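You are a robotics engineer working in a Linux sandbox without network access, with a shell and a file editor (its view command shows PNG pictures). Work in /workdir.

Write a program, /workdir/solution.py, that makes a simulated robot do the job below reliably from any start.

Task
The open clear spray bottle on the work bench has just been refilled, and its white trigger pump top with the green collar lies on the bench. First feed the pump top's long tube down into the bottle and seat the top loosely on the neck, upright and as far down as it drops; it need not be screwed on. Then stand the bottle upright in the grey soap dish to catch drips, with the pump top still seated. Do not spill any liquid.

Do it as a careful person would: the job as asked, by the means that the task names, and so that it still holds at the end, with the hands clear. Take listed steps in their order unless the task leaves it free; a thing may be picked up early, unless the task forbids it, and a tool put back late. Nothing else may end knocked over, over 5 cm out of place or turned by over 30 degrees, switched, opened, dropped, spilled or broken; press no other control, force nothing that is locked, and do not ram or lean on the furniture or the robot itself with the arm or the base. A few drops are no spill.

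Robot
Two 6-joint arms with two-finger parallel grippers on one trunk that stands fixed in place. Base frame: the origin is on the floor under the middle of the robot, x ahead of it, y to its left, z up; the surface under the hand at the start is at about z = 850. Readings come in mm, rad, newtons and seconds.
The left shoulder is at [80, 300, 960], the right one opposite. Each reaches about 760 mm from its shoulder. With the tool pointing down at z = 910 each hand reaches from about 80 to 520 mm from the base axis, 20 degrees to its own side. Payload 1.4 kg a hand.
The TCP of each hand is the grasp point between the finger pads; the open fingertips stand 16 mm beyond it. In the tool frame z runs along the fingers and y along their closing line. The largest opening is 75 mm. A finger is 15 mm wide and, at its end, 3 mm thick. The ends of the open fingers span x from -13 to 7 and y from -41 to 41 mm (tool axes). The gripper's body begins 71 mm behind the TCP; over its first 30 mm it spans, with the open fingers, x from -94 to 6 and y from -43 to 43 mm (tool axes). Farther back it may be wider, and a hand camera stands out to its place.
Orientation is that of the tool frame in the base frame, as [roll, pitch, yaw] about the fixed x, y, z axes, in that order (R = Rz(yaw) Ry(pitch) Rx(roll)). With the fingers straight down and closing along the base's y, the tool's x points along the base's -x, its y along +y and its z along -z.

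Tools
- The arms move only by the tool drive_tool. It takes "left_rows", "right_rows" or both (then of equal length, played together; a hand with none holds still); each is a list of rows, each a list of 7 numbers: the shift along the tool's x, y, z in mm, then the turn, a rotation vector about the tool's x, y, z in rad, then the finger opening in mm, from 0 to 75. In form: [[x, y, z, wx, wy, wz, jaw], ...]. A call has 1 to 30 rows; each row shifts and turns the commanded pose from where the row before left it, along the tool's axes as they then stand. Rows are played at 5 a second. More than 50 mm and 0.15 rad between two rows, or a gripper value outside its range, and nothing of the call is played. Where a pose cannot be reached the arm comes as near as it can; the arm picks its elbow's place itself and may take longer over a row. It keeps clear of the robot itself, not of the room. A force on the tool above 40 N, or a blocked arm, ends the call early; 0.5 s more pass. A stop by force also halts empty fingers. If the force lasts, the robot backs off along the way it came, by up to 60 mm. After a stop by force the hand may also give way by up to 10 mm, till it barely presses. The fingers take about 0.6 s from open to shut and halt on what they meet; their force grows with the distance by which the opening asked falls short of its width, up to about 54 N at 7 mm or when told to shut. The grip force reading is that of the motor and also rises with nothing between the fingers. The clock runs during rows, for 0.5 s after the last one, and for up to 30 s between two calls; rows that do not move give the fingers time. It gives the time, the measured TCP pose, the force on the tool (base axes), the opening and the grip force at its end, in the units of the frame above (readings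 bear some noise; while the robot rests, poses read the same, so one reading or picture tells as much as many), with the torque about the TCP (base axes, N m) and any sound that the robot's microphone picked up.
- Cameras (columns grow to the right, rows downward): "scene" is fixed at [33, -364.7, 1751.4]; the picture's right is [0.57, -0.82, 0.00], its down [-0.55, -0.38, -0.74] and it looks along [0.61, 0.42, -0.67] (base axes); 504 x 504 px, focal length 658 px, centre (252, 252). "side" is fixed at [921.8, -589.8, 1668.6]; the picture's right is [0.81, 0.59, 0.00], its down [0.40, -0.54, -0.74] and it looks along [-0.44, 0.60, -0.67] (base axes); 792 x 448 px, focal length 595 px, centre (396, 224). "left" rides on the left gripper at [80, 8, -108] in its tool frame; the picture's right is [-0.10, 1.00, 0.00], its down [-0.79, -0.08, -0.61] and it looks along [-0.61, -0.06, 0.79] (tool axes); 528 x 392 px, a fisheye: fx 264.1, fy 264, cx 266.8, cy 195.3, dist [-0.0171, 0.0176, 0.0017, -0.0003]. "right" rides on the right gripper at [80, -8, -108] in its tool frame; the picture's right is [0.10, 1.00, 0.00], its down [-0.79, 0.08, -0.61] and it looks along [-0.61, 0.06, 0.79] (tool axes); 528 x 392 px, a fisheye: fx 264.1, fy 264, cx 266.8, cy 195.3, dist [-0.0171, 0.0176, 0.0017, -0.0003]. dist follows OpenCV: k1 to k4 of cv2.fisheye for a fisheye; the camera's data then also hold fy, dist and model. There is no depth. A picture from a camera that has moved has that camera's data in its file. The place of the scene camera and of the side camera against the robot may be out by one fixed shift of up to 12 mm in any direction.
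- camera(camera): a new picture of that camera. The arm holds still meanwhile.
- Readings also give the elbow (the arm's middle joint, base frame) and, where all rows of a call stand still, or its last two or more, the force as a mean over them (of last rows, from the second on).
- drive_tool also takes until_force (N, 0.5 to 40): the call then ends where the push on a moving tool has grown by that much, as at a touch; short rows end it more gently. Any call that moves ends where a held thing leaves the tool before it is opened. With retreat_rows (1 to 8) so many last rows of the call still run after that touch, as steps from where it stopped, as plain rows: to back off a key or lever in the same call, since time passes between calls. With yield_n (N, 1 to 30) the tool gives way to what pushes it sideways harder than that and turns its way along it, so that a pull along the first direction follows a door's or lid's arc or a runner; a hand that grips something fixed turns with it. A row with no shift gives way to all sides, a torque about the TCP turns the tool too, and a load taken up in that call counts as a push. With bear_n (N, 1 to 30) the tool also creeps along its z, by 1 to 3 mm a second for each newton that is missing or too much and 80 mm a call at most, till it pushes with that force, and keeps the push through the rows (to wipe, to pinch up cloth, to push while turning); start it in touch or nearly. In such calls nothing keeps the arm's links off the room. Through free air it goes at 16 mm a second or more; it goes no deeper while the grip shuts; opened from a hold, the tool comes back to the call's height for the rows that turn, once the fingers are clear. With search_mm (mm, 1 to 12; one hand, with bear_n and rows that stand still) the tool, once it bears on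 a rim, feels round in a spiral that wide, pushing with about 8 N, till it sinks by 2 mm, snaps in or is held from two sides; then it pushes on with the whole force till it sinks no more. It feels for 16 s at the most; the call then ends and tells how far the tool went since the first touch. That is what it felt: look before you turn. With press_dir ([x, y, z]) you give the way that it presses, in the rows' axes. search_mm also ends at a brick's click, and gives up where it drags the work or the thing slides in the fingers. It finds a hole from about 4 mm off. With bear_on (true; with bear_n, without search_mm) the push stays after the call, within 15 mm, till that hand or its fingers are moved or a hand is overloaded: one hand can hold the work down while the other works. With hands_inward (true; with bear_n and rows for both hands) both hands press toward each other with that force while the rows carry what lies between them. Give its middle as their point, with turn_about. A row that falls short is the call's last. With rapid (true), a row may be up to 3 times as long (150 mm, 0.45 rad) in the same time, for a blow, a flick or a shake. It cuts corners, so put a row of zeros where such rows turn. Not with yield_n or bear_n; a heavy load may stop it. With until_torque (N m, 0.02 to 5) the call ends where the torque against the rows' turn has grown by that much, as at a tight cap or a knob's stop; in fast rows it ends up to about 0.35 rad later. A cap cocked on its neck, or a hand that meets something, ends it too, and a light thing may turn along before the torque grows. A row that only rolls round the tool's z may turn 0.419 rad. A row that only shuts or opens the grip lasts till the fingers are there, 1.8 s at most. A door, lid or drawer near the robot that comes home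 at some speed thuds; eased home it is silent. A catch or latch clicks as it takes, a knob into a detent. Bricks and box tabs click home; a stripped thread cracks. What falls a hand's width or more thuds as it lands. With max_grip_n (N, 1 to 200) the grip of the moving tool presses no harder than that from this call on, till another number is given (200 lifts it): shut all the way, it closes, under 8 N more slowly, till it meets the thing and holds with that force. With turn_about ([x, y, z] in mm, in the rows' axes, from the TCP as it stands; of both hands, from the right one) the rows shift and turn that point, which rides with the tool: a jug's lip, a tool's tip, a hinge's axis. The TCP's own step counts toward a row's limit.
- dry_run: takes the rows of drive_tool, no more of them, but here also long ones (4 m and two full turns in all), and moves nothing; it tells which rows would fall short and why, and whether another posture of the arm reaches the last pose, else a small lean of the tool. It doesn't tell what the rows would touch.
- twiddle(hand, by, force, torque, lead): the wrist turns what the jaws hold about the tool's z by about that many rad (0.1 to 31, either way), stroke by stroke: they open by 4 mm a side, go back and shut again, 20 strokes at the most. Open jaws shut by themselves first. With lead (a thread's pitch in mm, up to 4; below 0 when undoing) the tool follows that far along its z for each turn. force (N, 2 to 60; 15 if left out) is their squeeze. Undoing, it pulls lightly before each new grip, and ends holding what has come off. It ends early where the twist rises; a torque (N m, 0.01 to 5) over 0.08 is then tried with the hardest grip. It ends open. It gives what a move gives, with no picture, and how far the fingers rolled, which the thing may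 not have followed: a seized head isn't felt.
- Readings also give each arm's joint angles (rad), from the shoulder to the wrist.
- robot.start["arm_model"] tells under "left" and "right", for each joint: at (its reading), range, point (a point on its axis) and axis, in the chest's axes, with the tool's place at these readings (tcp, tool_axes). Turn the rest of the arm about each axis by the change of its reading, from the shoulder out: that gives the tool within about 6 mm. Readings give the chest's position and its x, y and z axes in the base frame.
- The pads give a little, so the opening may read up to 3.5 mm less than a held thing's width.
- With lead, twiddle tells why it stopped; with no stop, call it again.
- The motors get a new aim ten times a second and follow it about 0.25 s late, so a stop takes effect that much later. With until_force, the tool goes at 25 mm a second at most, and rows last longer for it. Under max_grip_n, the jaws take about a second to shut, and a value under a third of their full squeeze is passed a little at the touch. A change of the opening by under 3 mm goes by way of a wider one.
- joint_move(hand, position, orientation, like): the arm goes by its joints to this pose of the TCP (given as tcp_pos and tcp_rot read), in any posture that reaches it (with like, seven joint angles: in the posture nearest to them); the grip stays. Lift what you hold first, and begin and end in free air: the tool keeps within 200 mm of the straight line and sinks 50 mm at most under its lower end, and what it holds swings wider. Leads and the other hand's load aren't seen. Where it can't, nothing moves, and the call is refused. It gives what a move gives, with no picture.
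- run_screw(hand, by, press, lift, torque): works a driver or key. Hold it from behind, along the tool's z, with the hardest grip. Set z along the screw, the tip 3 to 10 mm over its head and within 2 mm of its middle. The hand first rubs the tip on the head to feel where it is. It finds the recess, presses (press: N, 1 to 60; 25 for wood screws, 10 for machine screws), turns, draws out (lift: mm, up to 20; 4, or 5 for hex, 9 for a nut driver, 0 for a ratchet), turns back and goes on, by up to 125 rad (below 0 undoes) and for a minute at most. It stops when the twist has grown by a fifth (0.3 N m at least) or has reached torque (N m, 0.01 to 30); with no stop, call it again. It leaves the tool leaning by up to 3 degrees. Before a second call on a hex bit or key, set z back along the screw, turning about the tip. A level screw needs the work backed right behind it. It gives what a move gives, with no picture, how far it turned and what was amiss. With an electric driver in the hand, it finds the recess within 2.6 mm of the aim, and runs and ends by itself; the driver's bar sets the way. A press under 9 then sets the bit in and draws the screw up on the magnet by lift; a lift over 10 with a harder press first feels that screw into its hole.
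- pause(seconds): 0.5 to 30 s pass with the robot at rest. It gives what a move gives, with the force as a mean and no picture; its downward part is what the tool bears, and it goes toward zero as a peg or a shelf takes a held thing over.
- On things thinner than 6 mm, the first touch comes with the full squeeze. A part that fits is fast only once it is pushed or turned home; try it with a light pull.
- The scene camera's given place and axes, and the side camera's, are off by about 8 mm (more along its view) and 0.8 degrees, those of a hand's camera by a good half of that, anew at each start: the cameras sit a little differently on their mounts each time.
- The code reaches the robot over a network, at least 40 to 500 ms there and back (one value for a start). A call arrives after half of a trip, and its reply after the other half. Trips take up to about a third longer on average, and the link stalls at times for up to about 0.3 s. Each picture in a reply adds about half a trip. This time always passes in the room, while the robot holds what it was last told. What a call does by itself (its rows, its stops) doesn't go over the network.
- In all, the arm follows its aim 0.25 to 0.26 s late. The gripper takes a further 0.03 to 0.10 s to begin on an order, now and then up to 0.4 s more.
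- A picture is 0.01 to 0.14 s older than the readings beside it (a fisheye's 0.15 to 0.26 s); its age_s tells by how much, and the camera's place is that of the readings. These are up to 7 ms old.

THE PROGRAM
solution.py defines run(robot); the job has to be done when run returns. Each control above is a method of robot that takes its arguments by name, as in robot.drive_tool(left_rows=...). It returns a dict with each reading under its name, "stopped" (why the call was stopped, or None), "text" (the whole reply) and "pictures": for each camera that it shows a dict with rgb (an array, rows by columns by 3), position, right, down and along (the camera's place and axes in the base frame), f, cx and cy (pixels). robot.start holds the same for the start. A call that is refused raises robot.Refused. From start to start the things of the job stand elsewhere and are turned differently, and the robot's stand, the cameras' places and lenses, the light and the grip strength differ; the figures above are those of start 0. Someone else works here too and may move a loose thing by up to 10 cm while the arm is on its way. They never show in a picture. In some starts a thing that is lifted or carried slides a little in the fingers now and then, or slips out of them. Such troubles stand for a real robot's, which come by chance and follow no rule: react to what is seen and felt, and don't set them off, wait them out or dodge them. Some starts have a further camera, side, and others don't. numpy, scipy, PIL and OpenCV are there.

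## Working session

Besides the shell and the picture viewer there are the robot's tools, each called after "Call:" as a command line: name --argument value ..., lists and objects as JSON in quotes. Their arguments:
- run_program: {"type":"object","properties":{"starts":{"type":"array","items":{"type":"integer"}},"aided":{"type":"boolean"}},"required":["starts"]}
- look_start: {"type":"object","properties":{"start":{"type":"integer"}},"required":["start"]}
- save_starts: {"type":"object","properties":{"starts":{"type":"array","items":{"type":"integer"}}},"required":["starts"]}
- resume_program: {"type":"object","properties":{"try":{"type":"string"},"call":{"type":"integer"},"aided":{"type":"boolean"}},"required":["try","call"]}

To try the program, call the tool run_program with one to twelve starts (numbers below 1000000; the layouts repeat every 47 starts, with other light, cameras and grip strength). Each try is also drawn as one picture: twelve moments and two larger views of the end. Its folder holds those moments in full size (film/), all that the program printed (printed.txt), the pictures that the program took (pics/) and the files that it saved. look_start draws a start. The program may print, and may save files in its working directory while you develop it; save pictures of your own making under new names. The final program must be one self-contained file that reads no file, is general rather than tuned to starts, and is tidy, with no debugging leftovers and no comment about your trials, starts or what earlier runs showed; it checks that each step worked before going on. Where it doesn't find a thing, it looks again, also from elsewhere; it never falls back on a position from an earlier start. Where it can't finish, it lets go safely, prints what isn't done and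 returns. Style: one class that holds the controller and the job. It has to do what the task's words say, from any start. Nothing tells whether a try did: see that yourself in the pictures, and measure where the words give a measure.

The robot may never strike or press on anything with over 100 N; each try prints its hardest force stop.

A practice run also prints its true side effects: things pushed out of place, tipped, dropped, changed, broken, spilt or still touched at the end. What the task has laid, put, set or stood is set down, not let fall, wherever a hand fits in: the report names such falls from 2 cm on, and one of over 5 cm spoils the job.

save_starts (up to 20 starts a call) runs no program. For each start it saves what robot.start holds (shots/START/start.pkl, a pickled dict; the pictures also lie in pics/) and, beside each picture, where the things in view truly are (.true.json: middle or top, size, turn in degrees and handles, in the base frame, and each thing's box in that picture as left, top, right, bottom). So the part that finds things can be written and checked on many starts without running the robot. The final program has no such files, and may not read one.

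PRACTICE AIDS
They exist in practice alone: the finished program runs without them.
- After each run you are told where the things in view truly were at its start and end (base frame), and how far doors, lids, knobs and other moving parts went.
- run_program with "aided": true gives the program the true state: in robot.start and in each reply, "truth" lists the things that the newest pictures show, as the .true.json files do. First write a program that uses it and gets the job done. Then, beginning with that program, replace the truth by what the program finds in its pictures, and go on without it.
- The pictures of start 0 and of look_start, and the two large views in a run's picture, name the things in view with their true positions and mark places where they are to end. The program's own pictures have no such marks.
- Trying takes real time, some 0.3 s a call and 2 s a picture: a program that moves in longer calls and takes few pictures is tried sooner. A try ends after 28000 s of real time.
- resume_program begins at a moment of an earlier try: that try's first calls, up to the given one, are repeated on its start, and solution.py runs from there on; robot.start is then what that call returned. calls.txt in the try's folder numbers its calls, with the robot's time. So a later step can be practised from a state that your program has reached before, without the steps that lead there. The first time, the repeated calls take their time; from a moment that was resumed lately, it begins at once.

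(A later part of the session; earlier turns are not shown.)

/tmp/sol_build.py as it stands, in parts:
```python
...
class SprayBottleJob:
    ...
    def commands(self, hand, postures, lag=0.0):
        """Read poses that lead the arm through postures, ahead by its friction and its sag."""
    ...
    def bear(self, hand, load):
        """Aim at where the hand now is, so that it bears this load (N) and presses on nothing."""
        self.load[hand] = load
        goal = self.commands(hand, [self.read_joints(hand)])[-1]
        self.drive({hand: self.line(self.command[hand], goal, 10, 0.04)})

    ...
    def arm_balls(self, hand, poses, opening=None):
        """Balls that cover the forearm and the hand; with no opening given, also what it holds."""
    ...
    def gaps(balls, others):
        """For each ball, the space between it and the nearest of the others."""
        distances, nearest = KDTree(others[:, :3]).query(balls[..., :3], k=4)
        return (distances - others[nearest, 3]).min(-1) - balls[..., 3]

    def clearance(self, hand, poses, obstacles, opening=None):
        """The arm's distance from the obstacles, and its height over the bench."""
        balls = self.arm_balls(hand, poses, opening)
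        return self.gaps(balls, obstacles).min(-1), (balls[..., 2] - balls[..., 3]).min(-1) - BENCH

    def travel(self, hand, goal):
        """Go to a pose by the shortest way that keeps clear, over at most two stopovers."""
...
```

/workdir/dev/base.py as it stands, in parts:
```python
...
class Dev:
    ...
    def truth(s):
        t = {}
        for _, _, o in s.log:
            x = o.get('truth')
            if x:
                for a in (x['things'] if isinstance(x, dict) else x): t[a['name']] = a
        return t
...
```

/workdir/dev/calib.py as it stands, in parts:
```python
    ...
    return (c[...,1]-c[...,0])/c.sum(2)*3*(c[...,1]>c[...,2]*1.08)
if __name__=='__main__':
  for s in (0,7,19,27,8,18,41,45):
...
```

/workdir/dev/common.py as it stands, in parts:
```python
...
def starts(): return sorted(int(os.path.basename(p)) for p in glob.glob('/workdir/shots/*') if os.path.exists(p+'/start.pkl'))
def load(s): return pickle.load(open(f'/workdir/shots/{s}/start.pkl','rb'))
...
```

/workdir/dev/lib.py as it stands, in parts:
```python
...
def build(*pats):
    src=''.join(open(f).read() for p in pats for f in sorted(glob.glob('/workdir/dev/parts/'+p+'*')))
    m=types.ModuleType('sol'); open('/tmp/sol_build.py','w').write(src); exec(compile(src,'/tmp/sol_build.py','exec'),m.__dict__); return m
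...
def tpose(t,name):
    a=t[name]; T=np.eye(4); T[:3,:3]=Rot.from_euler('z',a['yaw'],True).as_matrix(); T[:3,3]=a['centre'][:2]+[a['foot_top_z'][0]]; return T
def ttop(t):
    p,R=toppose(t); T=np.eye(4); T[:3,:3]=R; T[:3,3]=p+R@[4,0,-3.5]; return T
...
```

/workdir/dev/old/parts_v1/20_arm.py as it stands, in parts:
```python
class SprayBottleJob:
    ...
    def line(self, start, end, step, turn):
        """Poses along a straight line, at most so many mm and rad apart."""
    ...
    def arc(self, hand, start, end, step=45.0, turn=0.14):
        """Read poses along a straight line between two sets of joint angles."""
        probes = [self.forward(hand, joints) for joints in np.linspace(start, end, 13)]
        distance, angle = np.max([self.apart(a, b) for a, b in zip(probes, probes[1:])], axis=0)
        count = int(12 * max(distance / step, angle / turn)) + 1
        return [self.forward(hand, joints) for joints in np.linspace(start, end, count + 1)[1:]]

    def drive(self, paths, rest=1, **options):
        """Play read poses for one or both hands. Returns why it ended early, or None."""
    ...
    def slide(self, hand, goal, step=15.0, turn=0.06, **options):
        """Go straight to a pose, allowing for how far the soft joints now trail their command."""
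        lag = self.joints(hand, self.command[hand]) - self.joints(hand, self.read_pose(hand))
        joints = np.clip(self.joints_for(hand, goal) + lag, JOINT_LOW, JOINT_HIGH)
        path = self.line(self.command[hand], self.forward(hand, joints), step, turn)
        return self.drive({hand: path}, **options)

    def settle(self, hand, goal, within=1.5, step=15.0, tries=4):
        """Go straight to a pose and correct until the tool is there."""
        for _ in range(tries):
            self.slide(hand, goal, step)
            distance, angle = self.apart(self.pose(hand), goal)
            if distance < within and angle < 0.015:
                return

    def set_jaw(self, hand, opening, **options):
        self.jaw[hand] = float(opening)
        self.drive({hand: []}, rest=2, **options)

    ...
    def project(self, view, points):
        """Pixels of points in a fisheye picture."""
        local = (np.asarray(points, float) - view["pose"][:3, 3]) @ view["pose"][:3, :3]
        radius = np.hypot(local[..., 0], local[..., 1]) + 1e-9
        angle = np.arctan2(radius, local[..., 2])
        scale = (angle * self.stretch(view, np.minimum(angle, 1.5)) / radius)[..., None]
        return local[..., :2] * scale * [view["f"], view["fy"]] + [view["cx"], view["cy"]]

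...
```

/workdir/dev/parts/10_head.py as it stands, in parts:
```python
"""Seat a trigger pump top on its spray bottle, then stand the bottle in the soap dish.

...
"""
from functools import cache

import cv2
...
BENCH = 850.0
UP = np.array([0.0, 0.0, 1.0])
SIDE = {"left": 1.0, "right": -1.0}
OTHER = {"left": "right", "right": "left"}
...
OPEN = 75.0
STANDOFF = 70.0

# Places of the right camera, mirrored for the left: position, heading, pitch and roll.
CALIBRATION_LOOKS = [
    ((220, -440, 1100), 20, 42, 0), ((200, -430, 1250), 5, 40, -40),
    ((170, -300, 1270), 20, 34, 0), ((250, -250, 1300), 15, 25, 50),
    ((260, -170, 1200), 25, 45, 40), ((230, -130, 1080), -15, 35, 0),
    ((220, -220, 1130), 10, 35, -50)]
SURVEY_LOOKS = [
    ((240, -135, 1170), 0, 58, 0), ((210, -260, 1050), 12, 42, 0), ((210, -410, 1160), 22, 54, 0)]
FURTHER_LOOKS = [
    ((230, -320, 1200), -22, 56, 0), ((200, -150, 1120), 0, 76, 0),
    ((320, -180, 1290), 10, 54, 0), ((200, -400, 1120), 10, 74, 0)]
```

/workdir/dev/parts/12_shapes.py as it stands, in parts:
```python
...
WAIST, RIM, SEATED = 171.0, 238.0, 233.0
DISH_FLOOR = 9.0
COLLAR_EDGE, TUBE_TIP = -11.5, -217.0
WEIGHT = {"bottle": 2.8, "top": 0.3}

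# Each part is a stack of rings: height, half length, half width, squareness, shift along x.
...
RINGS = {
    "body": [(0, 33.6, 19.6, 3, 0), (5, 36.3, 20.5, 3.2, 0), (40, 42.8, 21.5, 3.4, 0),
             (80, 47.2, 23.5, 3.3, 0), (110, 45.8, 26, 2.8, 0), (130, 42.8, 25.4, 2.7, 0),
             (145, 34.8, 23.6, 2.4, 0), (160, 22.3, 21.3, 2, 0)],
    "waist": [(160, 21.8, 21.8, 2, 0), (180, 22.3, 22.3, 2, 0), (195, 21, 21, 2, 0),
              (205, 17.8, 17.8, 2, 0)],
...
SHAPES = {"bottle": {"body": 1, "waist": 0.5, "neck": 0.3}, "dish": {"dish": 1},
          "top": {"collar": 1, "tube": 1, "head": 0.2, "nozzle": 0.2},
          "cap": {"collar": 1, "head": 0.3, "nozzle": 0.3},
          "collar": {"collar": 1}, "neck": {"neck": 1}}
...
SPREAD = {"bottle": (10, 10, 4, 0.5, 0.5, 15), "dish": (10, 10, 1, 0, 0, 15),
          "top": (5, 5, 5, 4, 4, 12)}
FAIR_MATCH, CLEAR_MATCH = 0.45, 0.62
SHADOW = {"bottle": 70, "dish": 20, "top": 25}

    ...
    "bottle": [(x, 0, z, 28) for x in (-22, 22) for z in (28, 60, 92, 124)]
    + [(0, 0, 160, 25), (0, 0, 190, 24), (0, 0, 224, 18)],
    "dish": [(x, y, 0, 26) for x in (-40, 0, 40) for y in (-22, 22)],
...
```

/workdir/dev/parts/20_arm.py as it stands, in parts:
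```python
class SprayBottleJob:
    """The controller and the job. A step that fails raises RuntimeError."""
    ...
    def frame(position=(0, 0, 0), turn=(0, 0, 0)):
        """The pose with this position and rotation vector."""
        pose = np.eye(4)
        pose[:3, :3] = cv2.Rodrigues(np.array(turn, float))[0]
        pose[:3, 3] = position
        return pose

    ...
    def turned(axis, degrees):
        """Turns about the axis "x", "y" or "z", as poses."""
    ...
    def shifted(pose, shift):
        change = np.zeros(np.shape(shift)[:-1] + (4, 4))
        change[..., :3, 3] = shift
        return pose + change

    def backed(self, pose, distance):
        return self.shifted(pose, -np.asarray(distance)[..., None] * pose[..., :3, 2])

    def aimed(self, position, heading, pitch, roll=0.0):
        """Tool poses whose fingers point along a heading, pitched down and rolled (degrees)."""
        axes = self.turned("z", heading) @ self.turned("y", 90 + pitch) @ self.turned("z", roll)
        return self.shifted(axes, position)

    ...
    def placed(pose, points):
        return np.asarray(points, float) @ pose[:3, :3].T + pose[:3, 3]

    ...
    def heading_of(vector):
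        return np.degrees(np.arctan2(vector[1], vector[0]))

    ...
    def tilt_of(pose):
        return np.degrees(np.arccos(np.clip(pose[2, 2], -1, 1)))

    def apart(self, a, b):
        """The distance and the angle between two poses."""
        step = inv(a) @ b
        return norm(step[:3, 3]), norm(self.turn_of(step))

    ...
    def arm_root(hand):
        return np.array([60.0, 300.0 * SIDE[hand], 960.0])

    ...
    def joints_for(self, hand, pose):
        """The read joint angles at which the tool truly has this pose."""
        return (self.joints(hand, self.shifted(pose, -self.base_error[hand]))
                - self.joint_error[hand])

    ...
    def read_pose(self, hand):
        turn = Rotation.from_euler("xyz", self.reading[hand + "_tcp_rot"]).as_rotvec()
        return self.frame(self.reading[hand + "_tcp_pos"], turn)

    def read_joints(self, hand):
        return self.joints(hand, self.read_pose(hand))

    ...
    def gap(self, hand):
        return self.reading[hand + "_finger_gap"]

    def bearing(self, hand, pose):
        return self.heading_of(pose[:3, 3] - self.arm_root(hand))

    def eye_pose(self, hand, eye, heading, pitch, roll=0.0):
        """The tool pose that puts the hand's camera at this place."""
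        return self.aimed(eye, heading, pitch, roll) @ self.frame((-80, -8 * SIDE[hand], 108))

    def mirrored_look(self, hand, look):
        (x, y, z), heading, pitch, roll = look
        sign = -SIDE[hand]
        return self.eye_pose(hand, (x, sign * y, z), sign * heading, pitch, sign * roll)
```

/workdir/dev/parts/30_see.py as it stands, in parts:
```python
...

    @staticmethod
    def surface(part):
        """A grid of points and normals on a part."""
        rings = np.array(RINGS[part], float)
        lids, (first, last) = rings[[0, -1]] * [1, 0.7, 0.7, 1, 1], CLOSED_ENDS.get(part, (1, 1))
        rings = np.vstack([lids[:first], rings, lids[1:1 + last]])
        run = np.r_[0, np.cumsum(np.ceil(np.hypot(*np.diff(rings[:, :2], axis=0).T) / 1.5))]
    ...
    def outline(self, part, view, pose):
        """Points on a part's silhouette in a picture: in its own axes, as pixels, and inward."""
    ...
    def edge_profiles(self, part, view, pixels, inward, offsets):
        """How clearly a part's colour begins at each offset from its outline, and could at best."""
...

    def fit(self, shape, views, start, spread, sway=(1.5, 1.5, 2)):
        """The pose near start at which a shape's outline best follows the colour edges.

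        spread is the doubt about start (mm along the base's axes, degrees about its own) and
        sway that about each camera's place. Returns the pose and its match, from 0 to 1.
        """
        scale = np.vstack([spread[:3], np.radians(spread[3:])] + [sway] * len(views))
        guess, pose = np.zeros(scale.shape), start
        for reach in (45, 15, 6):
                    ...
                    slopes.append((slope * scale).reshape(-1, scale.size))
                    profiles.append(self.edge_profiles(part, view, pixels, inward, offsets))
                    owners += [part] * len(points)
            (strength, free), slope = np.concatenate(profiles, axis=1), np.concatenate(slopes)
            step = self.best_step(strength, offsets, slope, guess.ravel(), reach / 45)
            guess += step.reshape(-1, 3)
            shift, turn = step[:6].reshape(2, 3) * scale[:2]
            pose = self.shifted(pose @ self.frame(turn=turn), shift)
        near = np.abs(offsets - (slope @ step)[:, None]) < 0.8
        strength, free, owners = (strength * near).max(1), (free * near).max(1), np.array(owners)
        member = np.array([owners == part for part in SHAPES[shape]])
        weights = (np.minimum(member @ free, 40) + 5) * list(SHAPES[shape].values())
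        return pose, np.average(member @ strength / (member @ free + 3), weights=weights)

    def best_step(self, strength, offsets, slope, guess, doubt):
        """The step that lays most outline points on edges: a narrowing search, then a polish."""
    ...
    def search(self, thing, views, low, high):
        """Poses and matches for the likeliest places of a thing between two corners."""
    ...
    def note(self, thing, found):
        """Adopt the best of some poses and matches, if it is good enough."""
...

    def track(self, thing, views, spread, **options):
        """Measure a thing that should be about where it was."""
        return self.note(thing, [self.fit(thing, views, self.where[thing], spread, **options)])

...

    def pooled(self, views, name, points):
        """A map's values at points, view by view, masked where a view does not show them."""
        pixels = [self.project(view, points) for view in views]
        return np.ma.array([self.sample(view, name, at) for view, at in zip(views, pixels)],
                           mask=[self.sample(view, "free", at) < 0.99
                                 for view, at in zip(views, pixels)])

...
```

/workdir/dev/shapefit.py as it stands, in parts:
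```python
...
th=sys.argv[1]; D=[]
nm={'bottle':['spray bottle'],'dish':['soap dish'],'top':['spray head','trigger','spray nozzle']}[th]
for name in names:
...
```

```bash
cd /workdir/dev; python3 - <<'E'
p='parts/30_see.py'; s=open(p).read()
a=s.index('    def fit('); b=s.index('        near = np.abs(offsets')
s=s[:a]+'''    def sway(self, view, place):
        """Three shifts by which a place may seem off in a picture: across, up and along the sight."""
        sight = place - view["pose"][:3, 3]
        distance = norm(sight)
        axes = self.aimed(place, self.heading_of(sight), -np.degrees(np.arcsin(sight[2] / distance)))
        return (axes[:3, :3] * (np.array([1.5, 1, 0]) + distance * np.array([3, 3, 30]) / 1000)).T

    def fit(self, shape, views, start, spread):
        """The pose near start at which a shape's outline best follows the colour edges.

        spread is the doubt about start: mm along the base's axes, degrees about its own.
        Returns the pose and its match, from 0 to 1.
        """
        doubts = np.array([np.diag(spread[:3]), np.diag(np.radians(spread[3:]))]
                          + [self.sway(view, start[:3, 3]) for view in views])
        guess, pose = np.zeros((len(doubts), 3)), start
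        for reach in (45, 15, 6):
            offsets = np.arange(-reach - 3, reach + 3.1, 0.5)
            profiles, slopes, owners = [], [], []
            for index, view in enumerate(views, 2):
                seen = self.shifted(pose, guess[index] @ doubts[index])
                for part in SHAPES[shape]:
                    points, pixels, inward = self.outline(part, view, seen)
                    nudged = self.project(view, self.placed(seen, points) + np.eye(3)[:, None] / 10)
                    slope = np.zeros((len(points),) + guess.shape)
                    slope[:, 0] = slope[:, index] = 10 * ((nudged - pixels) * inward).sum(2).T
                    slope[:, 1] = np.cross(points, slope[:, 0] @ seen[:3, :3])
                    slopes.append(np.einsum("kij,nkj->nki", doubts, slope).reshape(-1, guess.size))
                    profiles.append(self.edge_profiles(part, view, pixels, inward, offsets))
                    owners += [part] * len(points)
            (strength, free), slope = np.concatenate(profiles, axis=1), np.concatenate(slopes)
            step = self.best_step(strength, offsets, slope, guess.ravel(), reach / 45)
            guess += step.reshape(-1, 3)
            pose = self.shifted(pose @ self.frame(turn=step[3:6] @ doubts[1]), step[:3] @ doubts[0])
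'''+s[b:]
a=s.index('    def track('); b=s.index('    def pooled(')
s=s[:a]+'''    def shape_of(self, thing):
        return "cap" if thing == "top" and self.tube_depth() > 120 else thing

    def confirm(self, thing, views):
        """Check that a loose thing is still where it was, and refine its pose."""
        shape, before = self.shape_of(thing), self.where[thing]
        pose, match = self.fit(shape, views, before, SPREAD[thing])
        if match < FAIR_MATCH or self.apart(pose, before)[0] > 12:
            raise RuntimeError(f"the {thing} is not seen where it was")
        self.where[thing] = self.fit(shape, views, before, np.divide(SPREAD[thing], 2.5))[0]

    def check_hold(self, views):
        """Measure how the held thing now sits between the fingers, where it may slide or pivot."""
        thing, tool, found = self.held, self.pose(self.holder), []
        for pivot in PIVOTS[thing]:
            if self.gap(self.holder) > 15 and not any(match > CLEAR_MATCH for _, match in found):
                start = tool @ self.turned("y", pivot) @ self.holds[thing]
                pose, match = self.fit(self.shape_of(thing), views, start, HOLD_SPREAD[thing])
                found.append((pose, match - abs(pivot) / 500))
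        if not self.note(thing, found):
            raise RuntimeError(f"the {thing} is not seen in the fingers")

'''+s[b:]
open(p,'w').write(s)

p='parts/12_shapes.py'; s=open(p).read()
s=s.replace('''FAIR_MATCH, CLEAR_MATCH = 0.45, 0.62
''','''HOLD_SPREAD = {"bottle": (3, 3, 5, 2, 2, 3), "top": (4, 4, 4, 3, 4, 6)}
PIVOTS = {"bottle": [0], "top": [0, 12, -12, 25, -25, 40, -40, 55, -55, 70, -70, 85, -85]}
FAIR_MATCH, CLEAR_MATCH = 0.38, 0.62
''')
s=s.replace('''WEIGHT = {"bottle": 2.8, "top": 0.3}
''','''FULL_DEPTH = RIM - SEATED - TUBE_TIP
WEIGHT = {"bottle": 2.6, "top": 0.3}
WIDTH = {"bottle": 40.0, "top": 32.0}
OPENING = {"bottle": OPEN, "top": 56.0}
''')
s=s.replace('(0, 0, 224, 18)','(0, 0, 223, 17)')
open(p,'w').write(s)

p='parts/20_arm.py'; s=open(p).read()
s=s.replace('''    def apart(self, a, b):''','''    @staticmethod
    def combinations(*choices):
        """One array for each list of choices; together they run through all combinations."""
        return np.reshape(np.meshgrid(*choices), (len(choices), -1))

    def apart(self, a, b):''')
s=s.replace('''    def backed(self''','''    def raised(self, pose, height):
        return self.shifted(pose, np.multiply.outer(height, UP))

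    def backed(self''')
open(p,'w').write(s)
E
cat > parts/40_plan.py <<'E'

    # ---------------------------------------------------------------- planning

    def tube_depth(self):
        """How far the tube is down the bottle; negative if it is not in the neck."""
        top = inv(self.where["bottle"]) @ self.where["top"]
        depth = RIM - self.placed(top, TUBE_TIP * UP)[2]
        return depth if norm(self.placed(top, (TUBE_TIP + depth) * UP) - RIM * UP) < 20 else -1

    def top_is_seated(self):
        return self.tube_depth() > FULL_DEPTH - 7 and self.tilt_of(self.where["top"]) < 9

    def cargo(self, thing):
        """What moves when a thing is carried."""
        return ["bottle", "top"] if thing == "bottle" and self.tube_depth() > 0 else [thing]

    def effort(self, hand, poses, obstacles, opening):
        """A cost for each pose that grows as reach or room runs out; infinite without either."""
        slack, cost = self.slack(hand, poses), np.full(poses.shape[:-2], np.inf)
        reached = slack > (0 if hand == self.holder else 0.06)
        room, height = self.clearance(hand, poses[reached], obstacles, opening)
        cost[reached] = np.where((room > 3) & (height > 0), 2 * np.maximum(25 - room, 0), np.inf)
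        return cost + 100 * np.maximum(0.3 - slack, 0)

    def grips(self, hand, thing, pose):
        """The tool poses, in a thing's frame, at which a hand can take it, and their costs."""
        if thing == "top":
            spin, pitch, flip, depth = self.combinations(
                (0, 12, -12, 24, -24, 82, -82, 90, -90, 98, -98), (0, 8, -8, 16), (0, 180), (10, 0, -3))
            grips = self.backed(self.aimed(np.zeros(3), spin, pitch, flip), -depth)
            costs = abs(spin) / 3 + abs(pitch) / 2 + flip / 10 + 2 * (10 - depth)
            costs[(abs(spin) > 45) & (depth > 0)] = np.inf
        else:
            heading, pitch = self.combinations(range(0, 360, 6), (0, 10, -10, 20))
            grips, costs = self.backed(self.aimed(WAIST * UP, heading, pitch), -6), abs(pitch - 5) / 2
            if "top" in self.cargo(thing):
                head = self.balls("top", pose @ inv(self.where[thing]) @ self.where["top"])[:6]
                for opening in (WIDTH[thing], OPEN):
                    costs += self.effort(hand, pose @ grips, head, opening) / 2
        tools = pose @ grips
        tools = np.array([tools, self.raised(tools, 30), self.backed(tools, STANDOFF)])
        costs += self.effort(hand, tools, self.obstacles(self.cargo(thing)), OPENING[thing]).mean(0)
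        return grips[costs < np.inf], costs[costs < np.inf]

    def ways(self, thing, courses, start=None):
        """For each course, a series of poses of a thing: the cost and the best hand and grip."""
        obstacles = self.obstacles(self.cargo(thing))
        tables, choices = [np.full((len(courses), 1), np.inf)], [(None, None)]
        for hand in [self.holder] if self.held and start is None else SIDE:
            if self.held and start is None:
                grips, costs = inv(self.holds[thing])[None], 0
            else:
                grips, costs = self.grips(hand, thing, self.where[thing] if start is None else start)
            tools = courses[:, None] @ grips[:, None]
            tools = np.concatenate([tools, self.backed(tools[:, :, -1:], STANDOFF)], 2)
            tables.append(costs + self.effort(hand, tools, obstacles, OPENING[thing]).mean(2))
            choices += [(hand, grip) for grip in grips]
        table = np.hstack(tables)
        return table.min(1), [choices[index] for index in table.argmin(1)]

    @staticmethod
    def cheapest(thing, costs, choices, goals):
        """The plan with the least cost; None if there is no possible one."""
        if np.isfinite(costs).any():
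            return Plan(thing, *choices[costs.argmin()], goals[costs.argmin()])
        return None

    def feeding(self, heading, away, lean, depth):
        """Poses of the top with its tube so deep in the neck. At first it leans toward the arm."""
        lean = lean * np.interp(depth, (25, 80, 140, 190), (1, 0.6, 0.3, 0))
        axes = self.turned("z", away) @ self.turned("y", -lean) @ self.turned("z", heading - away)
        along = np.add(depth, TUBE_TIP - 12)
        bend = np.interp(along, *np.transpose(RINGS["tube"])[[0, 4]])
        through = self.shifted(axes, self.placed(self.where["bottle"], (RIM - 12) * UP))
        return through @ self.shifted(np.eye(4), -np.stack([bend, 0 * bend, along], -1))

    def plan_feeding(self):
        """How to put the top on the bottle; the goal is a heading, a direction and a lean."""
        bearings = [self.bearing(hand, self.where["bottle"]) for hand in SIDE]
        styles = self.combinations(range(0, 360, 8), bearings, (0, 5, 9, 13))
        costs, choices = self.ways("top", self.feeding(*styles[..., None], [-HOVER, 80, 140, 210]))
        return self.cheapest("top", costs + styles[2] / 2, choices, styles.T)

    def unhandiness(self, thing, poses):
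        """A cost for resting poses of a thing that are far from either arm or close to others."""
        balls = self.balls(thing, poses)
        room = self.gaps(balls, self.obstacles(self.cargo(thing))).min(-1)
        reach = np.max([norm((poses[..., :3, 3] - self.arm_root(hand))[..., :2], axis=-1)
                        for hand in SIDE], axis=0)
        unsafe = (room < 15) | (balls[..., 0].min(-1) < self.bench_edge + 45)
        return np.maximum(reach - 540, 0) / 2 + np.maximum(70 - room, 0) + 1000 * unsafe

    def free_spots(self, thing):
        """The handiest poses in which a thing can rest on the bench, and their costs."""
        if thing == "bottle":
            rests = self.turned("z", np.arange(0, 360, 15))
        else:
            heading, roll, drop = self.combinations((75, -75, 30, -30), (0, 90, -90), (0, 12))
            rests = self.raised(self.aimed(np.zeros(3), heading, -11 * (roll == 0), roll),
                                np.where(roll == 0, 53, 18) + drop)
        places = self.combinations(np.arange(max(self.bench_edge + 70, 470), self.bench_edge + 330, 30),
                                   range(-300, 301, 30), [BENCH]).T
        poses = self.shifted(rests, places[:, None]).reshape(-1, 4, 4)
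        costs = (self.unhandiness(thing, poses) + (poses[:, 2, 3] - BENCH) / 4
                 + norm((poses - self.where[thing])[:, :2, 3], axis=1) / 10)
        best = costs.argsort()[:min(200, (costs < 1000).sum())]
        return poses[best], costs[best]

    def landings(self, poses):
        return self.raised(poses[:, None], [40, 0])

    def dish_goals(self):
        return self.raised(self.where["dish"], DISH_FLOOR) @ self.turned("z", [0, 180])

    def plan_into_dish(self):
        goals = self.dish_goals()
        return self.cheapest("bottle", *self.ways("bottle", self.landings(goals)), goals)

    def plan_shifting(self, thing):
        """How to put a thing on a handier spot; for the bottle, one on its way to the dish."""
        spots, unhandy = self.free_spots(thing)
        costs, choices = self.ways(thing, self.landings(spots))
        if thing == "bottle":
            onward = [self.ways(thing, self.landings(spots), goal)[0] for goal in self.dish_goals()]
            costs += np.min(onward, axis=0, initial=200)
        return self.cheapest(thing, costs + unhandy, choices, spots)

    def plan_next(self):
        """What to pick up next. Things are shifted only where the job's next step needs it."""
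        if self.top_is_seated():
            return self.plan_into_dish() or self.plan_shifting("bottle")
        gain = (self.unhandiness("bottle", self.where["bottle"])
                - self.free_spots("bottle")[1].min(initial=1000))
        first, second = ("bottle", "top") if gain > 20 else ("top", "bottle")
        return self.plan_feeding() or self.plan_shifting(first) or self.plan_shifting(second)
E
cat > parts/45_job.py <<'E'

    # ----------------------------------------------------------- looking round

    def tour(self, looks):
        """Both hands go through these looks and take a picture at each."""
        views = []
        for look in looks:
            goals = {hand: self.joints_for(hand, self.mirrored_look(hand, look)) for hand in SIDE}
            self.drive({hand: self.commands(hand, self.arc(hand, self.read_joints(hand), goal, 47))
                        for hand, goal in goals.items()})
            views += self.look_with_both()
        return views

    def look_with_both(self):
        return [self.look(hand) for hand in SIDE]

    def park(self, hand):
        self.jaw[hand] = OPEN
        self.travel(hand, self.mirrored_look(hand, SURVEY_LOOKS[-1]))

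    def watch(self, hand, target, elevation, distance, heading=None, coming=np.zeros((0, 4, 4))):
        """Aim a camera at a pose from about there, clear of the other hand's coming poses."""
        if heading is None:
            heading = self.bearing(hand, target) - 15 * SIDE[hand]
        turn, rise, farther, nod = self.combinations(
            range(-80, 81, 10), (0, -8, 8, 16), (1, 1.15, 1.35, 1.6), (0, 8, -8))
        sight = self.aimed(target[:3, 3], heading + turn, elevation + rise)
        eyes = self.backed(sight, distance * farther)[:, :3, 3]
        poses = self.eye_pose(hand, eyes, heading + turn, elevation + rise + nod + 20)
        other_arm = self.arm_balls(OTHER[hand], np.array([self.pose(OTHER[hand]), *coming]))
        costs = self.effort(hand, poses, np.vstack([self.obstacles(), *other_arm]) + [0, 0, 0, 20], OPEN)
        costs += abs(turn) / 3 + abs(rise) + 50 * farther + abs(nod)
        beam = np.insert(np.linspace(self.backed(sight, 90)[:, :3, 3], eyes, 10), 3, 20, axis=-1)
        costs += 40 * (self.gaps(beam, np.vstack([self.obstacles(), other_arm[-1]])).min(0) < 0)
        if costs.min() == np.inf:
            raise RuntimeError(f"the {hand} camera has no place to look from")
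        self.travel(hand, poses[costs.argmin()])

    def prepare(self):
        """Raise the hands, calibrate them and find the bench's edge."""
        self.drive({hand: self.line(pose, self.shifted(pose, (-40, 0, 100)), 40, 0.1)
                    for hand, pose in self.command.items()}, rest=0)
        views = self.tour(CALIBRATION_LOOKS + SURVEY_LOOKS)
        if self.calibrate(views) < 100:
            views = self.tour(FURTHER_LOOKS) + views
            self.calibrate(views)
        self.find_bench_edge(views)

    def locate_top(self, views):
        """Find the top on the bench, or else on the bottle."""
        found = self.search("top", views, (self.bench_edge, -650, BENCH + 15), (900, 550, BENCH + 80))
        if not any(match > CLEAR_MATCH for _, match in found):
            seat = self.where["bottle"] @ self.frame(SEATED * UP)
            for hand in SIDE:
                self.watch(hand, seat, 8, 290)
            close = self.look_with_both()
            heading, height = self.combinations(range(0, 360, 45), (0, 16))
            for guess in self.raised(seat @ self.turned("z", heading), height):
                pose, match = self.fit("cap", close, guess, (4, 4, 6, 4, 4, 20))
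                found.append((pose, match + 0.1))
        return self.note("top", found)

    def survey(self):
        """Find the bottle, the dish, the top and the clutter, if need be from further places."""
        views = []
        for looks in (SURVEY_LOOKS, FURTHER_LOOKS):
            for hand in SIDE:
                self.park(hand)
            views += self.tour(looks)
            if self.locate("bottle", views) and self.locate("dish", views) and self.locate_top(views):
                return self.map_clutter(views)
        raise RuntimeError("the bottle, the dish and the top are not all to be seen")

    def relocate(self, hand, thing):
        """Find a thing anew with one camera, while the other hand is busy."""
        views, middle = [], self.raised(self.where[thing], 90 * (thing == "bottle"))
        for turn, elevation in ((-25, 30), (0, 42), (25, 30)):
            self.watch(hand, middle, elevation, 420, self.bearing(hand, middle) + turn)
            views.append(self.look(hand))
        if not self.locate(thing, views):
            raise RuntimeError(f"the {thing} is not to be seen")

    # ----------------------------------------------------------------- the job

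    def opening_for(self, thing, hold):
        """Held from its side, the top leaves room for a finger only close to the collar."""
        return 43.0 if thing == "top" and abs(hold[1, 0]) > 0.7 else OPENING[thing]

    def pick(self, plan):
        """Close in on a thing, checking that it stays where it is, and grip it."""
        thing, hand, grip, _ = plan
        standoff = self.backed(self.where[thing] @ grip, STANDOFF)
        middle = self.raised(self.where[thing], 110 * (thing == "bottle"))
        self.watch(OTHER[hand], middle, 30, 380, coming=[standoff, self.where[thing] @ grip])
        self.jaw[hand] = self.opening_for(thing, inv(grip))
        self.travel(hand, standoff)
        self.way_out = {hand: [standoff]}
        for distance in (35, 0, 0):
            self.confirm(thing, self.look_with_both())
            self.settle(hand, self.backed(self.where[thing] @ grip, distance), 1.5, step=12)
        if self.apart(self.pose(hand), self.where[thing] @ grip)[0] > 6:
            raise RuntimeError(f"the fingers do not get round the {thing}")
        self.set_jaw(hand, 0)
        self.way_out, self.holder, self.held = {}, hand, thing
        self.holds = {part: inv(self.pose(hand)) @ self.where[part] for part in self.cargo(thing)}
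        if abs(self.gap(hand) - WIDTH[thing]) > 6:
            self.release()
            raise RuntimeError(f"the fingers did not close on the {thing}")

    def release(self):
        """Open the holding hand and draw it back."""
        hand, opening = self.holder, self.opening_for(self.held, self.holds[self.held])
        self.bear(hand, 0)
        self.way_out, self.holder, self.held, self.holds = {}, None, None, {}
        self.set_jaw(hand, opening)
        self.slide(hand, self.backed(self.pose(hand), STANDOFF), step=14)

    def lift(self, height):
        """Take the held thing's weight and raise it until its origin is so high over the bench."""
        hand, missing = self.holder, BENCH + height - self.where[self.held][2, 3]
        self.bear(hand, sum(WEIGHT[thing] for thing in self.holds))
        if missing > 0:
            self.settle(hand, self.raised(self.pose(hand), missing), 4, step=12)

    def holding(self, pose):
        """The tool pose that gives the held thing this pose."""
        return pose @ inv(self.holds[self.held])

    def lower(self, goal):
        """Set the held thing down and check that it came down all the way."""
        hand = self.holder
        self.settle(hand, self.holding(self.raised(goal, 16)), step=10)
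        self.way_out = {hand: [self.raised(self.pose(hand), 10)]}
        self.slide(hand, self.holding(self.raised(goal, -5)), step=5)
        if self.where[self.held][2, 3] > goal[2, 3] + 8:
            raise RuntimeError(f"the {self.held} does not come down")

    def collar_offset(self):
        """The level shift from the collar to the neck. Each camera tells the part across its sight."""
        across, offsets = [], []
        for view in self.look_with_both():
            shape = "bottle" if view["hand"] == self.holder else "neck"
            bottle, bottle_match = self.fit(shape, [view], self.where["bottle"], (2, 2, 2, 0.1, 0.1, 2))
            top, top_match = self.fit("collar", [view], self.where["top"], (2, 2, 2, 0.5, 0.5, 2))
            shift = self.placed(bottle, RIM * UP) - self.placed(top, COLLAR_EDGE * UP)
            side = np.cross(UP, top[:3, 3] - view["pose"][:3, 3])
            across.append(side / norm(side))
            offsets.append(shift @ across[-1] * (min(bottle_match, top_match) > 0.2))
        return np.linalg.lstsq(across, offsets, rcond=0.2)[0].clip(-4, 4)

    def seat_collar(self, seated):
        """Centre the collar over the neck and lower it; where it catches on the rim, try again."""
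        hand = self.holder
        for _ in range(6):
            self.settle(hand, self.holding(self.raised(seated, 22)), 1, step=5)
            for _ in range(4):
                offset = self.collar_offset()
                seated[:2, 3] = self.where["top"][:2, 3] + offset[:2]
                if norm(offset) < 0.8:
                    break
                self.settle(hand, self.holding(self.raised(seated, 21)), 0.6, step=3)
            self.slide(hand, self.holding(self.raised(seated, -6)), step=3)
            if self.top_is_seated():
                return

    def feed_tube(self, style):
        """Lead the tube down through the neck while the other hand watches, and seat the top."""
        hand, watcher = self.holder, OTHER[self.holder]
        mouth = self.raised(self.where["bottle"], RIM)

        def tool_at(depth):
            return self.holding(self.feeding(*style, depth))

        def advance_to(depth):
            depths = np.append(np.arange(max(self.tube_depth(), -HOVER) + 12, depth - 3, 12), depth)
            self.way_out = {hand: tool_at(np.linspace(depths[0] - 12, -HOVER, 15))}
            self.slide(hand, *tool_at(depths))
            if self.apart(self.pose(hand), tool_at(depth))[0] > 12:
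                raise RuntimeError("the tube does not go down")
            self.settle(hand, tool_at(depth))

        if self.tube_depth() < 150:
            self.park(watcher)
            self.travel(hand, tool_at(-HOVER))
            self.watch(watcher, mouth, 14, 340, coming=tool_at([80, FULL_DEPTH, -HOVER]))
            for depth in (-15, -8, 25, 90, 180):
                views = self.look_with_both()
                self.confirm("bottle", [view for view in views if view["hand"] == watcher])
                self.check_hold(views)
                if depth < 0:
                    self.settle(hand, tool_at(depth), 1.2)
                else:
                    advance_to(depth)
        heading = self.heading_of(self.pose(hand)[:3, 2]) - 80 * SIDE[watcher]
        self.watch(watcher, mouth, -12, 220, heading, tool_at([FULL_DEPTH]))
        self.check_hold(self.look_with_both())
        self.seat_collar(self.feeding(*style, FULL_DEPTH))

    def place_top(self):
        """Put the held top on the bottle, or lay it down handier if this grip does not allow that."""
        self.lift(110)
        self.check_hold(self.look_with_both())
        plan = self.plan_feeding()
        if plan:
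            self.feed_tube(plan.goal)
            self.release()
        else:
            self.put_aside()

    def low_way(self, goal):
        """Poses that bring the held bottle over a goal, just high enough to pass what is there."""
        start = self.where["bottle"]
        way = np.array([start] + self.line(start, goal, 16, 0.06))
        way = self.raised(way[:, None], BENCH + CARRY_HEIGHTS - way[:, None, 2, 3])
        room, _ = self.clearance(self.holder, self.holding(self.raised(way, -15)), self.obstacles())
        if not (room > 0).any(1).all():
            raise RuntimeError("the bottle has no clear way")
        return way[np.arange(len(way)), ndimage.maximum_filter1d((room > 0).argmax(1), 5)]

    def carry_bottle(self, way):
        self.lift(way[0, 2, 3] - BENCH)
        self.slide(self.holder, *self.holding(way))

    def place_bottle(self):
        """Stand the held bottle in the dish, or on a handier spot if it is not ready for that."""
        plan = self.top_is_seated() and self.plan_into_dish()
        if not plan:
            return self.put_aside()
        hand, watcher, way = self.holder, OTHER[self.holder], self.low_way(plan.goal)
        in_dish = inv(self.where["dish"]) @ plan.goal
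        self.watch(watcher, self.raised(plan.goal, 60), 32, 360, coming=self.holding(way))
        self.confirm("dish", [self.look(watcher)])
        self.carry_bottle(way)
        views = self.look_with_both()
        self.confirm("dish", views)
        self.check_hold(views)
        self.settle(hand, self.holding(self.raised(self.where["dish"] @ in_dish, 28)))
        self.lower(self.where["dish"] @ in_dish)
        return self.release()

    def put_aside(self):
        """Set the held thing down on a free spot of the bench."""
        plan = self.plan_shifting(self.held)
        if not plan:
            raise RuntimeError(f"there is no free spot for the {self.held}")
        self.park(OTHER[self.holder])
        if self.held == "bottle":
            self.carry_bottle(self.low_way(plan.goal))
        else:
            self.lift(RIM - TUBE_TIP + HOVER if self.tube_depth() > 0 else 110)
            self.travel(self.holder, self.holding(self.raised(plan.goal, 50)))
        self.lower(plan.goal)
        self.release()

    def bottle_is_in_dish(self):
        bottle = inv(self.where["dish"]) @ self.where["bottle"]
        return (norm(bottle[:2, 3]) < 18 and bottle[2, 3] < DISH_FLOOR + 8
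                and self.tilt_of(bottle) < 4)

    def advance(self):
        """Move one thing. Returns True if a survey shows that nothing is left to do."""
        if self.held:
            self.relocate(OTHER[self.holder], "bottle" if self.held == "top" else "dish")
        else:
            self.survey()
            if self.top_is_seated() and self.bottle_is_in_dish():
                return True
            plan = self.plan_next()
            if not plan:
                raise RuntimeError("neither hand can take what is needed next")
            self.pick(plan)
        if self.held == "top":
            self.place_top()
        else:
            self.place_bottle()
        return False

    def recover(self, give_up_hold):
        """After a failed step, back out; free the hand if it is empty or is to give up its hold."""
        if self.held and (self.gap(self.holder) < 15
                          or self.held == "top" and self.tube_depth() > 175):
            self.release()
        way_out, self.way_out = self.way_out, {}
        for hand, poses in way_out.items():
            self.slide(hand, *poses)
        if self.held and give_up_hold:
            self.put_aside()

    def attempt(self, step, *arguments):
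        """A step's result, or None after telling why it failed."""
        try:
            return step(*arguments)
        except (RuntimeError, self.robot.Refused) as trouble:
            print(f"{step.__name__}: {trouble}")
            return None

    def run(self):
        self.prepare()
        done, failures = False, 0
        for rounds_left in reversed(range(14)):
            done = self.attempt(self.advance)
            if done:
                break
            failures = failures + 1 if done is None else 0
            if failures:
                self.attempt(self.recover, failures >= 2 or not rounds_left)
        for hand in SIDE:
            if hand != self.holder:
                self.attempt(self.park, hand)
        if not done:
            print("Not done: the bottle is not seen standing in the dish with its top seated.")
E
cat > parts/49_run.py <<'E'


def run(robot):
    SprayBottleJob(robot).run()
E
python3 - <<'E'
p='/workdir/dev/parts/10_head.py'; s=open(p).read()
s=s.replace('from functools import cache\n','from collections import namedtuple\nfrom functools import cache\n')
s=s.replace('STANDOFF = 70.0\n','''STANDOFF = 70.0
HOVER = 30.0
CARRY_HEIGHTS = np.array([15.0, 42.0, 70.0, 110.0, 160.0])
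Plan = namedtuple("Plan", "thing hand grip goal")
''')
open(p,'w').write(s)
E
cat > mock.py <<'E'
from lib import *
import sys,time
S=build('1','2','3','4')
def layout(s):
    t={}
    for k in starts():
        if k%47==s:
            for c in ('left','right','side','scene'):
                try: t.update(truth(k,c))
                except FileNotFoundError: pass
            break
    J=S.SprayBottleJob; W={'bottle':tpose(t,'spray bottle'),'dish':tpose(t,'soap dish')}
    c=t['spray head']['centre']
    W['top']=ttop(t) if s==27 else J.shifted(J.turned('z',-91)@J.turned('y',79),[c[0]-1,c[1]-78,902.7])
    edge=[v['centre'][0]-211 for n,v in t.items() if 'drawer' in n][0]
    cl=[np.r_[v['centre'],60 if 'jug' in n else 35] for n,v in t.items() if any(w in n for w in('jug','sponge','funnel','vial','bar of'))]
    return load(k),W,edge,np.array(cl)
class Rob:
    class Refused(Exception): pass
    def __init__(s,st): s.start=st; s.o=dict(st); s.o['text']=''; s.o['stopped']=None; s.rows=0; s.calls=0; s.room=99
    def drive_tool(s,**k):
        s.o=dict(s.o); s.calls+=1; j=s.job
        for n,rows in k.items():
            h=n[:-5]; T=j.read_pose(h); assert 0<len(rows)<=30
            for r in rows:
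                assert np.linalg.norm(r[:3])<=50 and np.linalg.norm(r[3:6])<=.15
                T=T@j.frame(r[:3],r[3:6])
            s.o[h+'_tcp_pos']=T[:3,3]; s.o[h+'_tcp_rot']=Rot.from_matrix(T[:3,:3]).as_euler('xyz'); s.o[h+'_finger_gap']=max(r[6],36)
        s.rows+=len(rows); return s.o
class M(S.SprayBottleJob):
    looks=0
    def look(s,h): s.looks+=1; return {'hand':h}
    def calibrate(s,v): return 999
    def find_bench_edge(s,v): s.bench_edge=s.edge; s.where=dict(s.W)
    def map_clutter(s,v): s.clutter=s.cl
    def locate(s,*a): return True
    def locate_top(s,v):
        if s.tube_depth()>0:
            for h in S.SIDE: s.watch(h,s.raised(s.where['bottle'],233),8,290)
        return True
    def confirm(s,*a): pass
    def check_hold(s,*a): pass
    def collar_offset(s): return np.zeros(3)
    def pick(s,p):
        T=s.where[p.thing]@p.grip; s.txt+=' %s:%s(%.0f,%.0f)'%(p.hand[0],p.thing,s.heading_of(p.grip[:3,2] if p.thing=='top' else T[:3,2]),s.tilt_of(p.grip)-90); super().pick(p)
    def feed_tube(s,st): s.txt+=' feed%s'%st.round().astype(int).tolist(); super().feed_tube(st); s.txt+=' ang%.0f'%(s.heading_of(s.pose('right')[:3,2])-s.heading_of(s.pose('left')[:3,2]))
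    def put_aside(s): th=s.held; super().put_aside(); s.txt+=' aside%s'%s.where[th][:2,3].round()
    def release(s):
        for th in s.holds: s.holds[th]=np.linalg.inv(s.pose(s.holder))@s.raised(s.where[th],5)
        super().release()
def go(s,mod=None):
    st,W,edge,cl=layout(s)
    if mod: mod(W,edge)
    r=Rob(st); j=M(r); r.job=j; j.W,j.edge,j.cl,j.txt=W,edge,cl,''; t=time.time(); j.run()
    print(s,'e%d'%edge,j.txt,'| rows',r.rows,'calls',r.calls,'pics',j.looks,'%.0fs'%(time.time()-t),flush=True)
if __name__=='__main__':
    import warnings; warnings.simplefilter('ignore')
    for s in [int(a) for a in sys.argv[1:]] or sorted({k%47 for k in starts()}): go(s)
E
python3 mock.py 41 0 27
```

```text
advance: the bottle does not come down
advance: the bottle does not come down
recover: the bottle does not come down
advance: the bottle does not come down
recover: the bottle does not come down
advance: the bottle does not come down
recover: the bottle does not come down
advance: the bottle does not come down
recover: the bottle does not come down
advance: the bottle does not come down
recover: the bottle does not come down
advance: the bottle does not come down
recover: the bottle does not come down
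advance: the bottle does not come down
recover: the bottle does not come down
advance: the bottle does not come down
recover: the bottle does not come down
advance: the bottle does not come down
recover: the bottle does not come down
advance: the bottle does not come down
recover: the bottle does not come down
advance: the bottle does not come down
recover: the bottle does not come down
advance: the bottle does not come down
recover: the bottle does not come down
Not done: the bottle is not seen standing in the dish with its top seated.
41 e260  r:top(12,0) feed[8, -43, 0] ang80 l:bottle(-9,-10) | rows 2084 calls 285 pics 133 6s
advance: the bottle does not come down
advance: the bottle does not come down
recover: the bottle does not come down
advance: the bottle does not come down
recover: the bottle does not come down
advance: the bottle does not come down
recover: the bottle does not come down
advance: the bottle does not come down
recover: the bottle does not come down
advance: the bottle does not come down
recover: the bottle does not come down
advance: the bottle does not come down
recover: the bottle does not come down
advance: the bottle does not come down
recover: the bottle does not come down
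advance: the bottle does not come down
recover: the bottle does not come down
advance: the bottle does not come down
recover: the bottle does not come down
advance: the bottle does not come down
recover: the bottle does not come down
advance: the bottle does not come down
recover: the bottle does not come down
advance: the bottle does not come down
recover: the bottle does not come down
Not done: the bottle is not seen standing in the dish with its top seated.
0 e360  r:top(12,-8) feed[0, 12, 13] ang70 r:bottle(-37,-10) | rows 2335 calls 322 pics 133 4s
advance: the bottle does not come down
advance: the bottle does not come down
recover: the bottle does not come down
advance: the bottle does not come down
recover: the bottle does not come down
advance: the bottle does not come down
recover: the bottle does not come down
advance: the bottle does not come down
recover: the bottle does not come down
advance: the bottle does not come down
recover: the bottle does not come down
advance: the bottle does not come down
recover: the bottle does not come down
advance: the bottle does not come down
recover: the bottle does not come down
advance: the bottle does not come down
recover: the bottle does not come down
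advance: the bottle does not come down
recover: the bottle does not come down
advance: the bottle does not come down
recover: the bottle does not come down
Not done: the bottle is not seen standing in the dish with its top seated.
27 e360  l:bottle(-37,0) aside[479.  52.] r:top(-90,16) aside[ 501. -149.] r:top(-12,0) feed[56, 40, 5] ang100 r:bottle(0,0) | rows 2137 calls 314 pics 147 7s
```

```bash
cd /workdir/dev; sed -i "s/^S=build('1','2','3','4')/S=build('1','2','3','4'); S.FRICTION*=0; S.STIFFNESS*=1e6/" mock.py; (python3 mock.py 0 1 2 3 5 6 7 8 9 10 11 12 13 14 16 17 18 19 20 21 22 | uniq > o1.txt 2>&1 &  python3 mock.py 23 24 25 26 27 28 29 31 32 33 34 35 36 37 38 39 40 41 42 43 45 46 | uniq > o2.txt 2>&1; wait); cat o1.txt o2.txt | awk '!s[$0]++'
```

```text
0 e360  r:top(12,-8) feed[8, 12, 13] ang70 r:bottle(-37,-10) | rows 595 calls 70 pics 67 1s
1 e310  r:top(12,0) feed[0, 8, 5] ang80 r:bottle(22,-10) | rows 576 calls 70 pics 67 1s
2 e310  r:top(12,0) feed[8, 16, 9] ang80 l:bottle(-15,-10) | rows 558 calls 69 pics 67 1s
3 e410  r:top(12,8) feed[16, 20, 13] ang80 l:bottle(10,-10) | rows 555 calls 69 pics 67 1s
5 e360  r:top(24,0) feed[344, 11, 0] ang80 r:bottle(-11,0) | rows 568 calls 69 pics 67 1s
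6 e310  r:top(24,8) feed[16, 20, 9] ang80 l:bottle(12,-10) | rows 568 calls 69 pics 67 1s
7 e360  r:top(12,0) feed[16, 15, 13] ang80 r:bottle(-0,-10) | rows 579 calls 70 pics 67 1s
8 e310  r:top(12,8) feed[0, 15, 9] ang80 r:bottle(-20,-10) | rows 581 calls 70 pics 67 1s
9 e410  r:top(12,0) feed[24, 17, 13] ang80 r:bottle(3,-10) | rows 561 calls 69 pics 67 1s
10 e260  r:top(12,8) feed[8, 23, 5] ang80 l:bottle(-13,-10) | rows 560 calls 69 pics 67 1s
11 e410  r:top(12,-8) feed[0, 13, 13] ang70 r:bottle(30,-10) | rows 579 calls 70 pics 67 1s
12 e360  r:top(24,-8) feed[352, 15, 13] ang70 r:bottle(-5,0) aside[500.  -0.] l:bottle(6,0) | rows 732 calls 90 pics 79 1s
13 e360  r:top(12,0) feed[8, 11, 5] ang80 r:bottle(9,0) | rows 559 calls 69 pics 67 1s
14 e360  r:top(12,0) feed[8, 16, 13] ang80 r:bottle(40,-10) | rows 576 calls 70 pics 67 1s
16 e310  r:top(24,0) feed[336, -47, 0] ang70 r:bottle(-23,0) | rows 571 calls 69 pics 67 1s
17 e360  r:top(12,-8) feed[8, 19, 13] ang80 r:bottle(6,0) aside[500.   0.] l:bottle(-0,0) | rows 723 calls 89 pics 79 1s
18 e260  r:top(0,8) feed[32, 17, 13] ang80 r:bottle(-7,-10) | rows 564 calls 70 pics 67 1s
19 e360  r:top(24,-8) feed[0, 19, 13] ang80 l:bottle(-27,-10) | rows 555 calls 69 pics 67 1s
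20 e310  r:top(12,0) feed[16, 26, 5] ang80 l:bottle(17,0) | rows 543 calls 69 pics 67 1s
21 e310  r:top(12,0) feed[8, 20, 13] ang80 r:bottle(30,-10) | rows 558 calls 69 pics 67 1s
22 e510  r:top(12,0) feed[16, 19, 9] ang80 l:bottle(2,-10) | rows 566 calls 69 pics 67 1s
23 e410  r:top(12,8) feed[24, 35, 13] ang80 l:bottle(19,0) aside[510.   0.] l:bottle(6,0) | rows 712 calls 90 pics 79 1s
24 e360  r:top(12,0) feed[32, 25, 13] ang80 r:bottle(-19,-10) | rows 577 calls 70 pics 67 1s
25 e360  r:top(12,0) feed[8, 17, 9] ang80 l:bottle(-27,-10) | rows 575 calls 69 pics 67 1s
26 e360  r:top(12,0) feed[8, 19, 5] ang80 l:bottle(6,-10) | rows 558 calls 69 pics 67 1s
27 e360  l:bottle(-37,0) aside[470.  60.] r:top(-90,8) aside[470. -90.] r:top(0,-8) feed[56, -30, 0] ang110 r:bottle(42,0) | rows 849 calls 109 pics 93 3s
28 e410  l:top(82,-8) feed[256, -25, 13] ang80 l:bottle(-58,0) | rows 560 calls 69 pics 67 1s
29 e460  r:top(12,8) feed[8, 19, 13] ang80 l:bottle(-3,-10) | rows 575 calls 69 pics 67 1s
31 e310  r:bottle(6,0) aside[470. 120.] r:top(12,0) feed[32, 46, 5] ang100 l:bottle(18,0) | rows 713 calls 88 pics 79 2s
32 e410  r:top(24,0) feed[0, 22, 13] ang80 l:bottle(-13,-10) | rows 555 calls 69 pics 67 1s
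33 e310  r:top(12,0) feed[16, 11, 13] ang80 r:bottle(16,0) aside[500.   0.] l:bottle(-0,0) | rows 716 calls 89 pics 79 1s
34 e310  r:top(0,16) feed[24, 22, 9] ang80 l:bottle(1,-10) | rows 555 calls 69 pics 67 1s
35 e260  r:top(24,0) feed[0, 19, 13] ang80 l:bottle(-7,-10) | rows 562 calls 69 pics 67 1s
36 e310  r:top(24,0) feed[352, -40, 0] ang80 l:bottle(-68,-10) | rows 563 calls 69 pics 67 1s
37 e310  r:top(12,0) feed[0, 15, 13] ang70 r:bottle(57,-10) | rows 573 calls 69 pics 67 1s
38 e310  r:top(0,0) feed[8, 16, 13] ang80 r:bottle(28,-10) | rows 560 calls 69 pics 67 1s
39 e310  r:top(12,8) feed[8, 21, 13] ang80 l:bottle(-46,-10) | rows 562 calls 70 pics 67 1s
40 e360  r:top(24,-8) feed[0, 23, 13] ang80 r:bottle(56,-10) | rows 555 calls 69 pics 67 1s
41 e260  r:top(12,0) feed[16, -43, 0] ang80 l:bottle(-9,-10) | rows 569 calls 69 pics 67 1s
42 e310  r:top(12,0) feed[16, 27, 5] ang80 l:bottle(-35,-10) | rows 540 calls 69 pics 67 1s
43 e460  r:top(12,8) feed[16, 27, 13] ang80 l:bottle(21,-10) | rows 562 calls 69 pics 67 1s
45 e310  r:top(12,0) feed[16, 24, 5] ang80 r:bottle(73,0) | rows 583 calls 70 pics 67 1s
46 e260  r:top(12,8) feed[0, 14, 9] ang80 l:bottle(-17,-10) | rows 558 calls 69 pics 67 1s
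```

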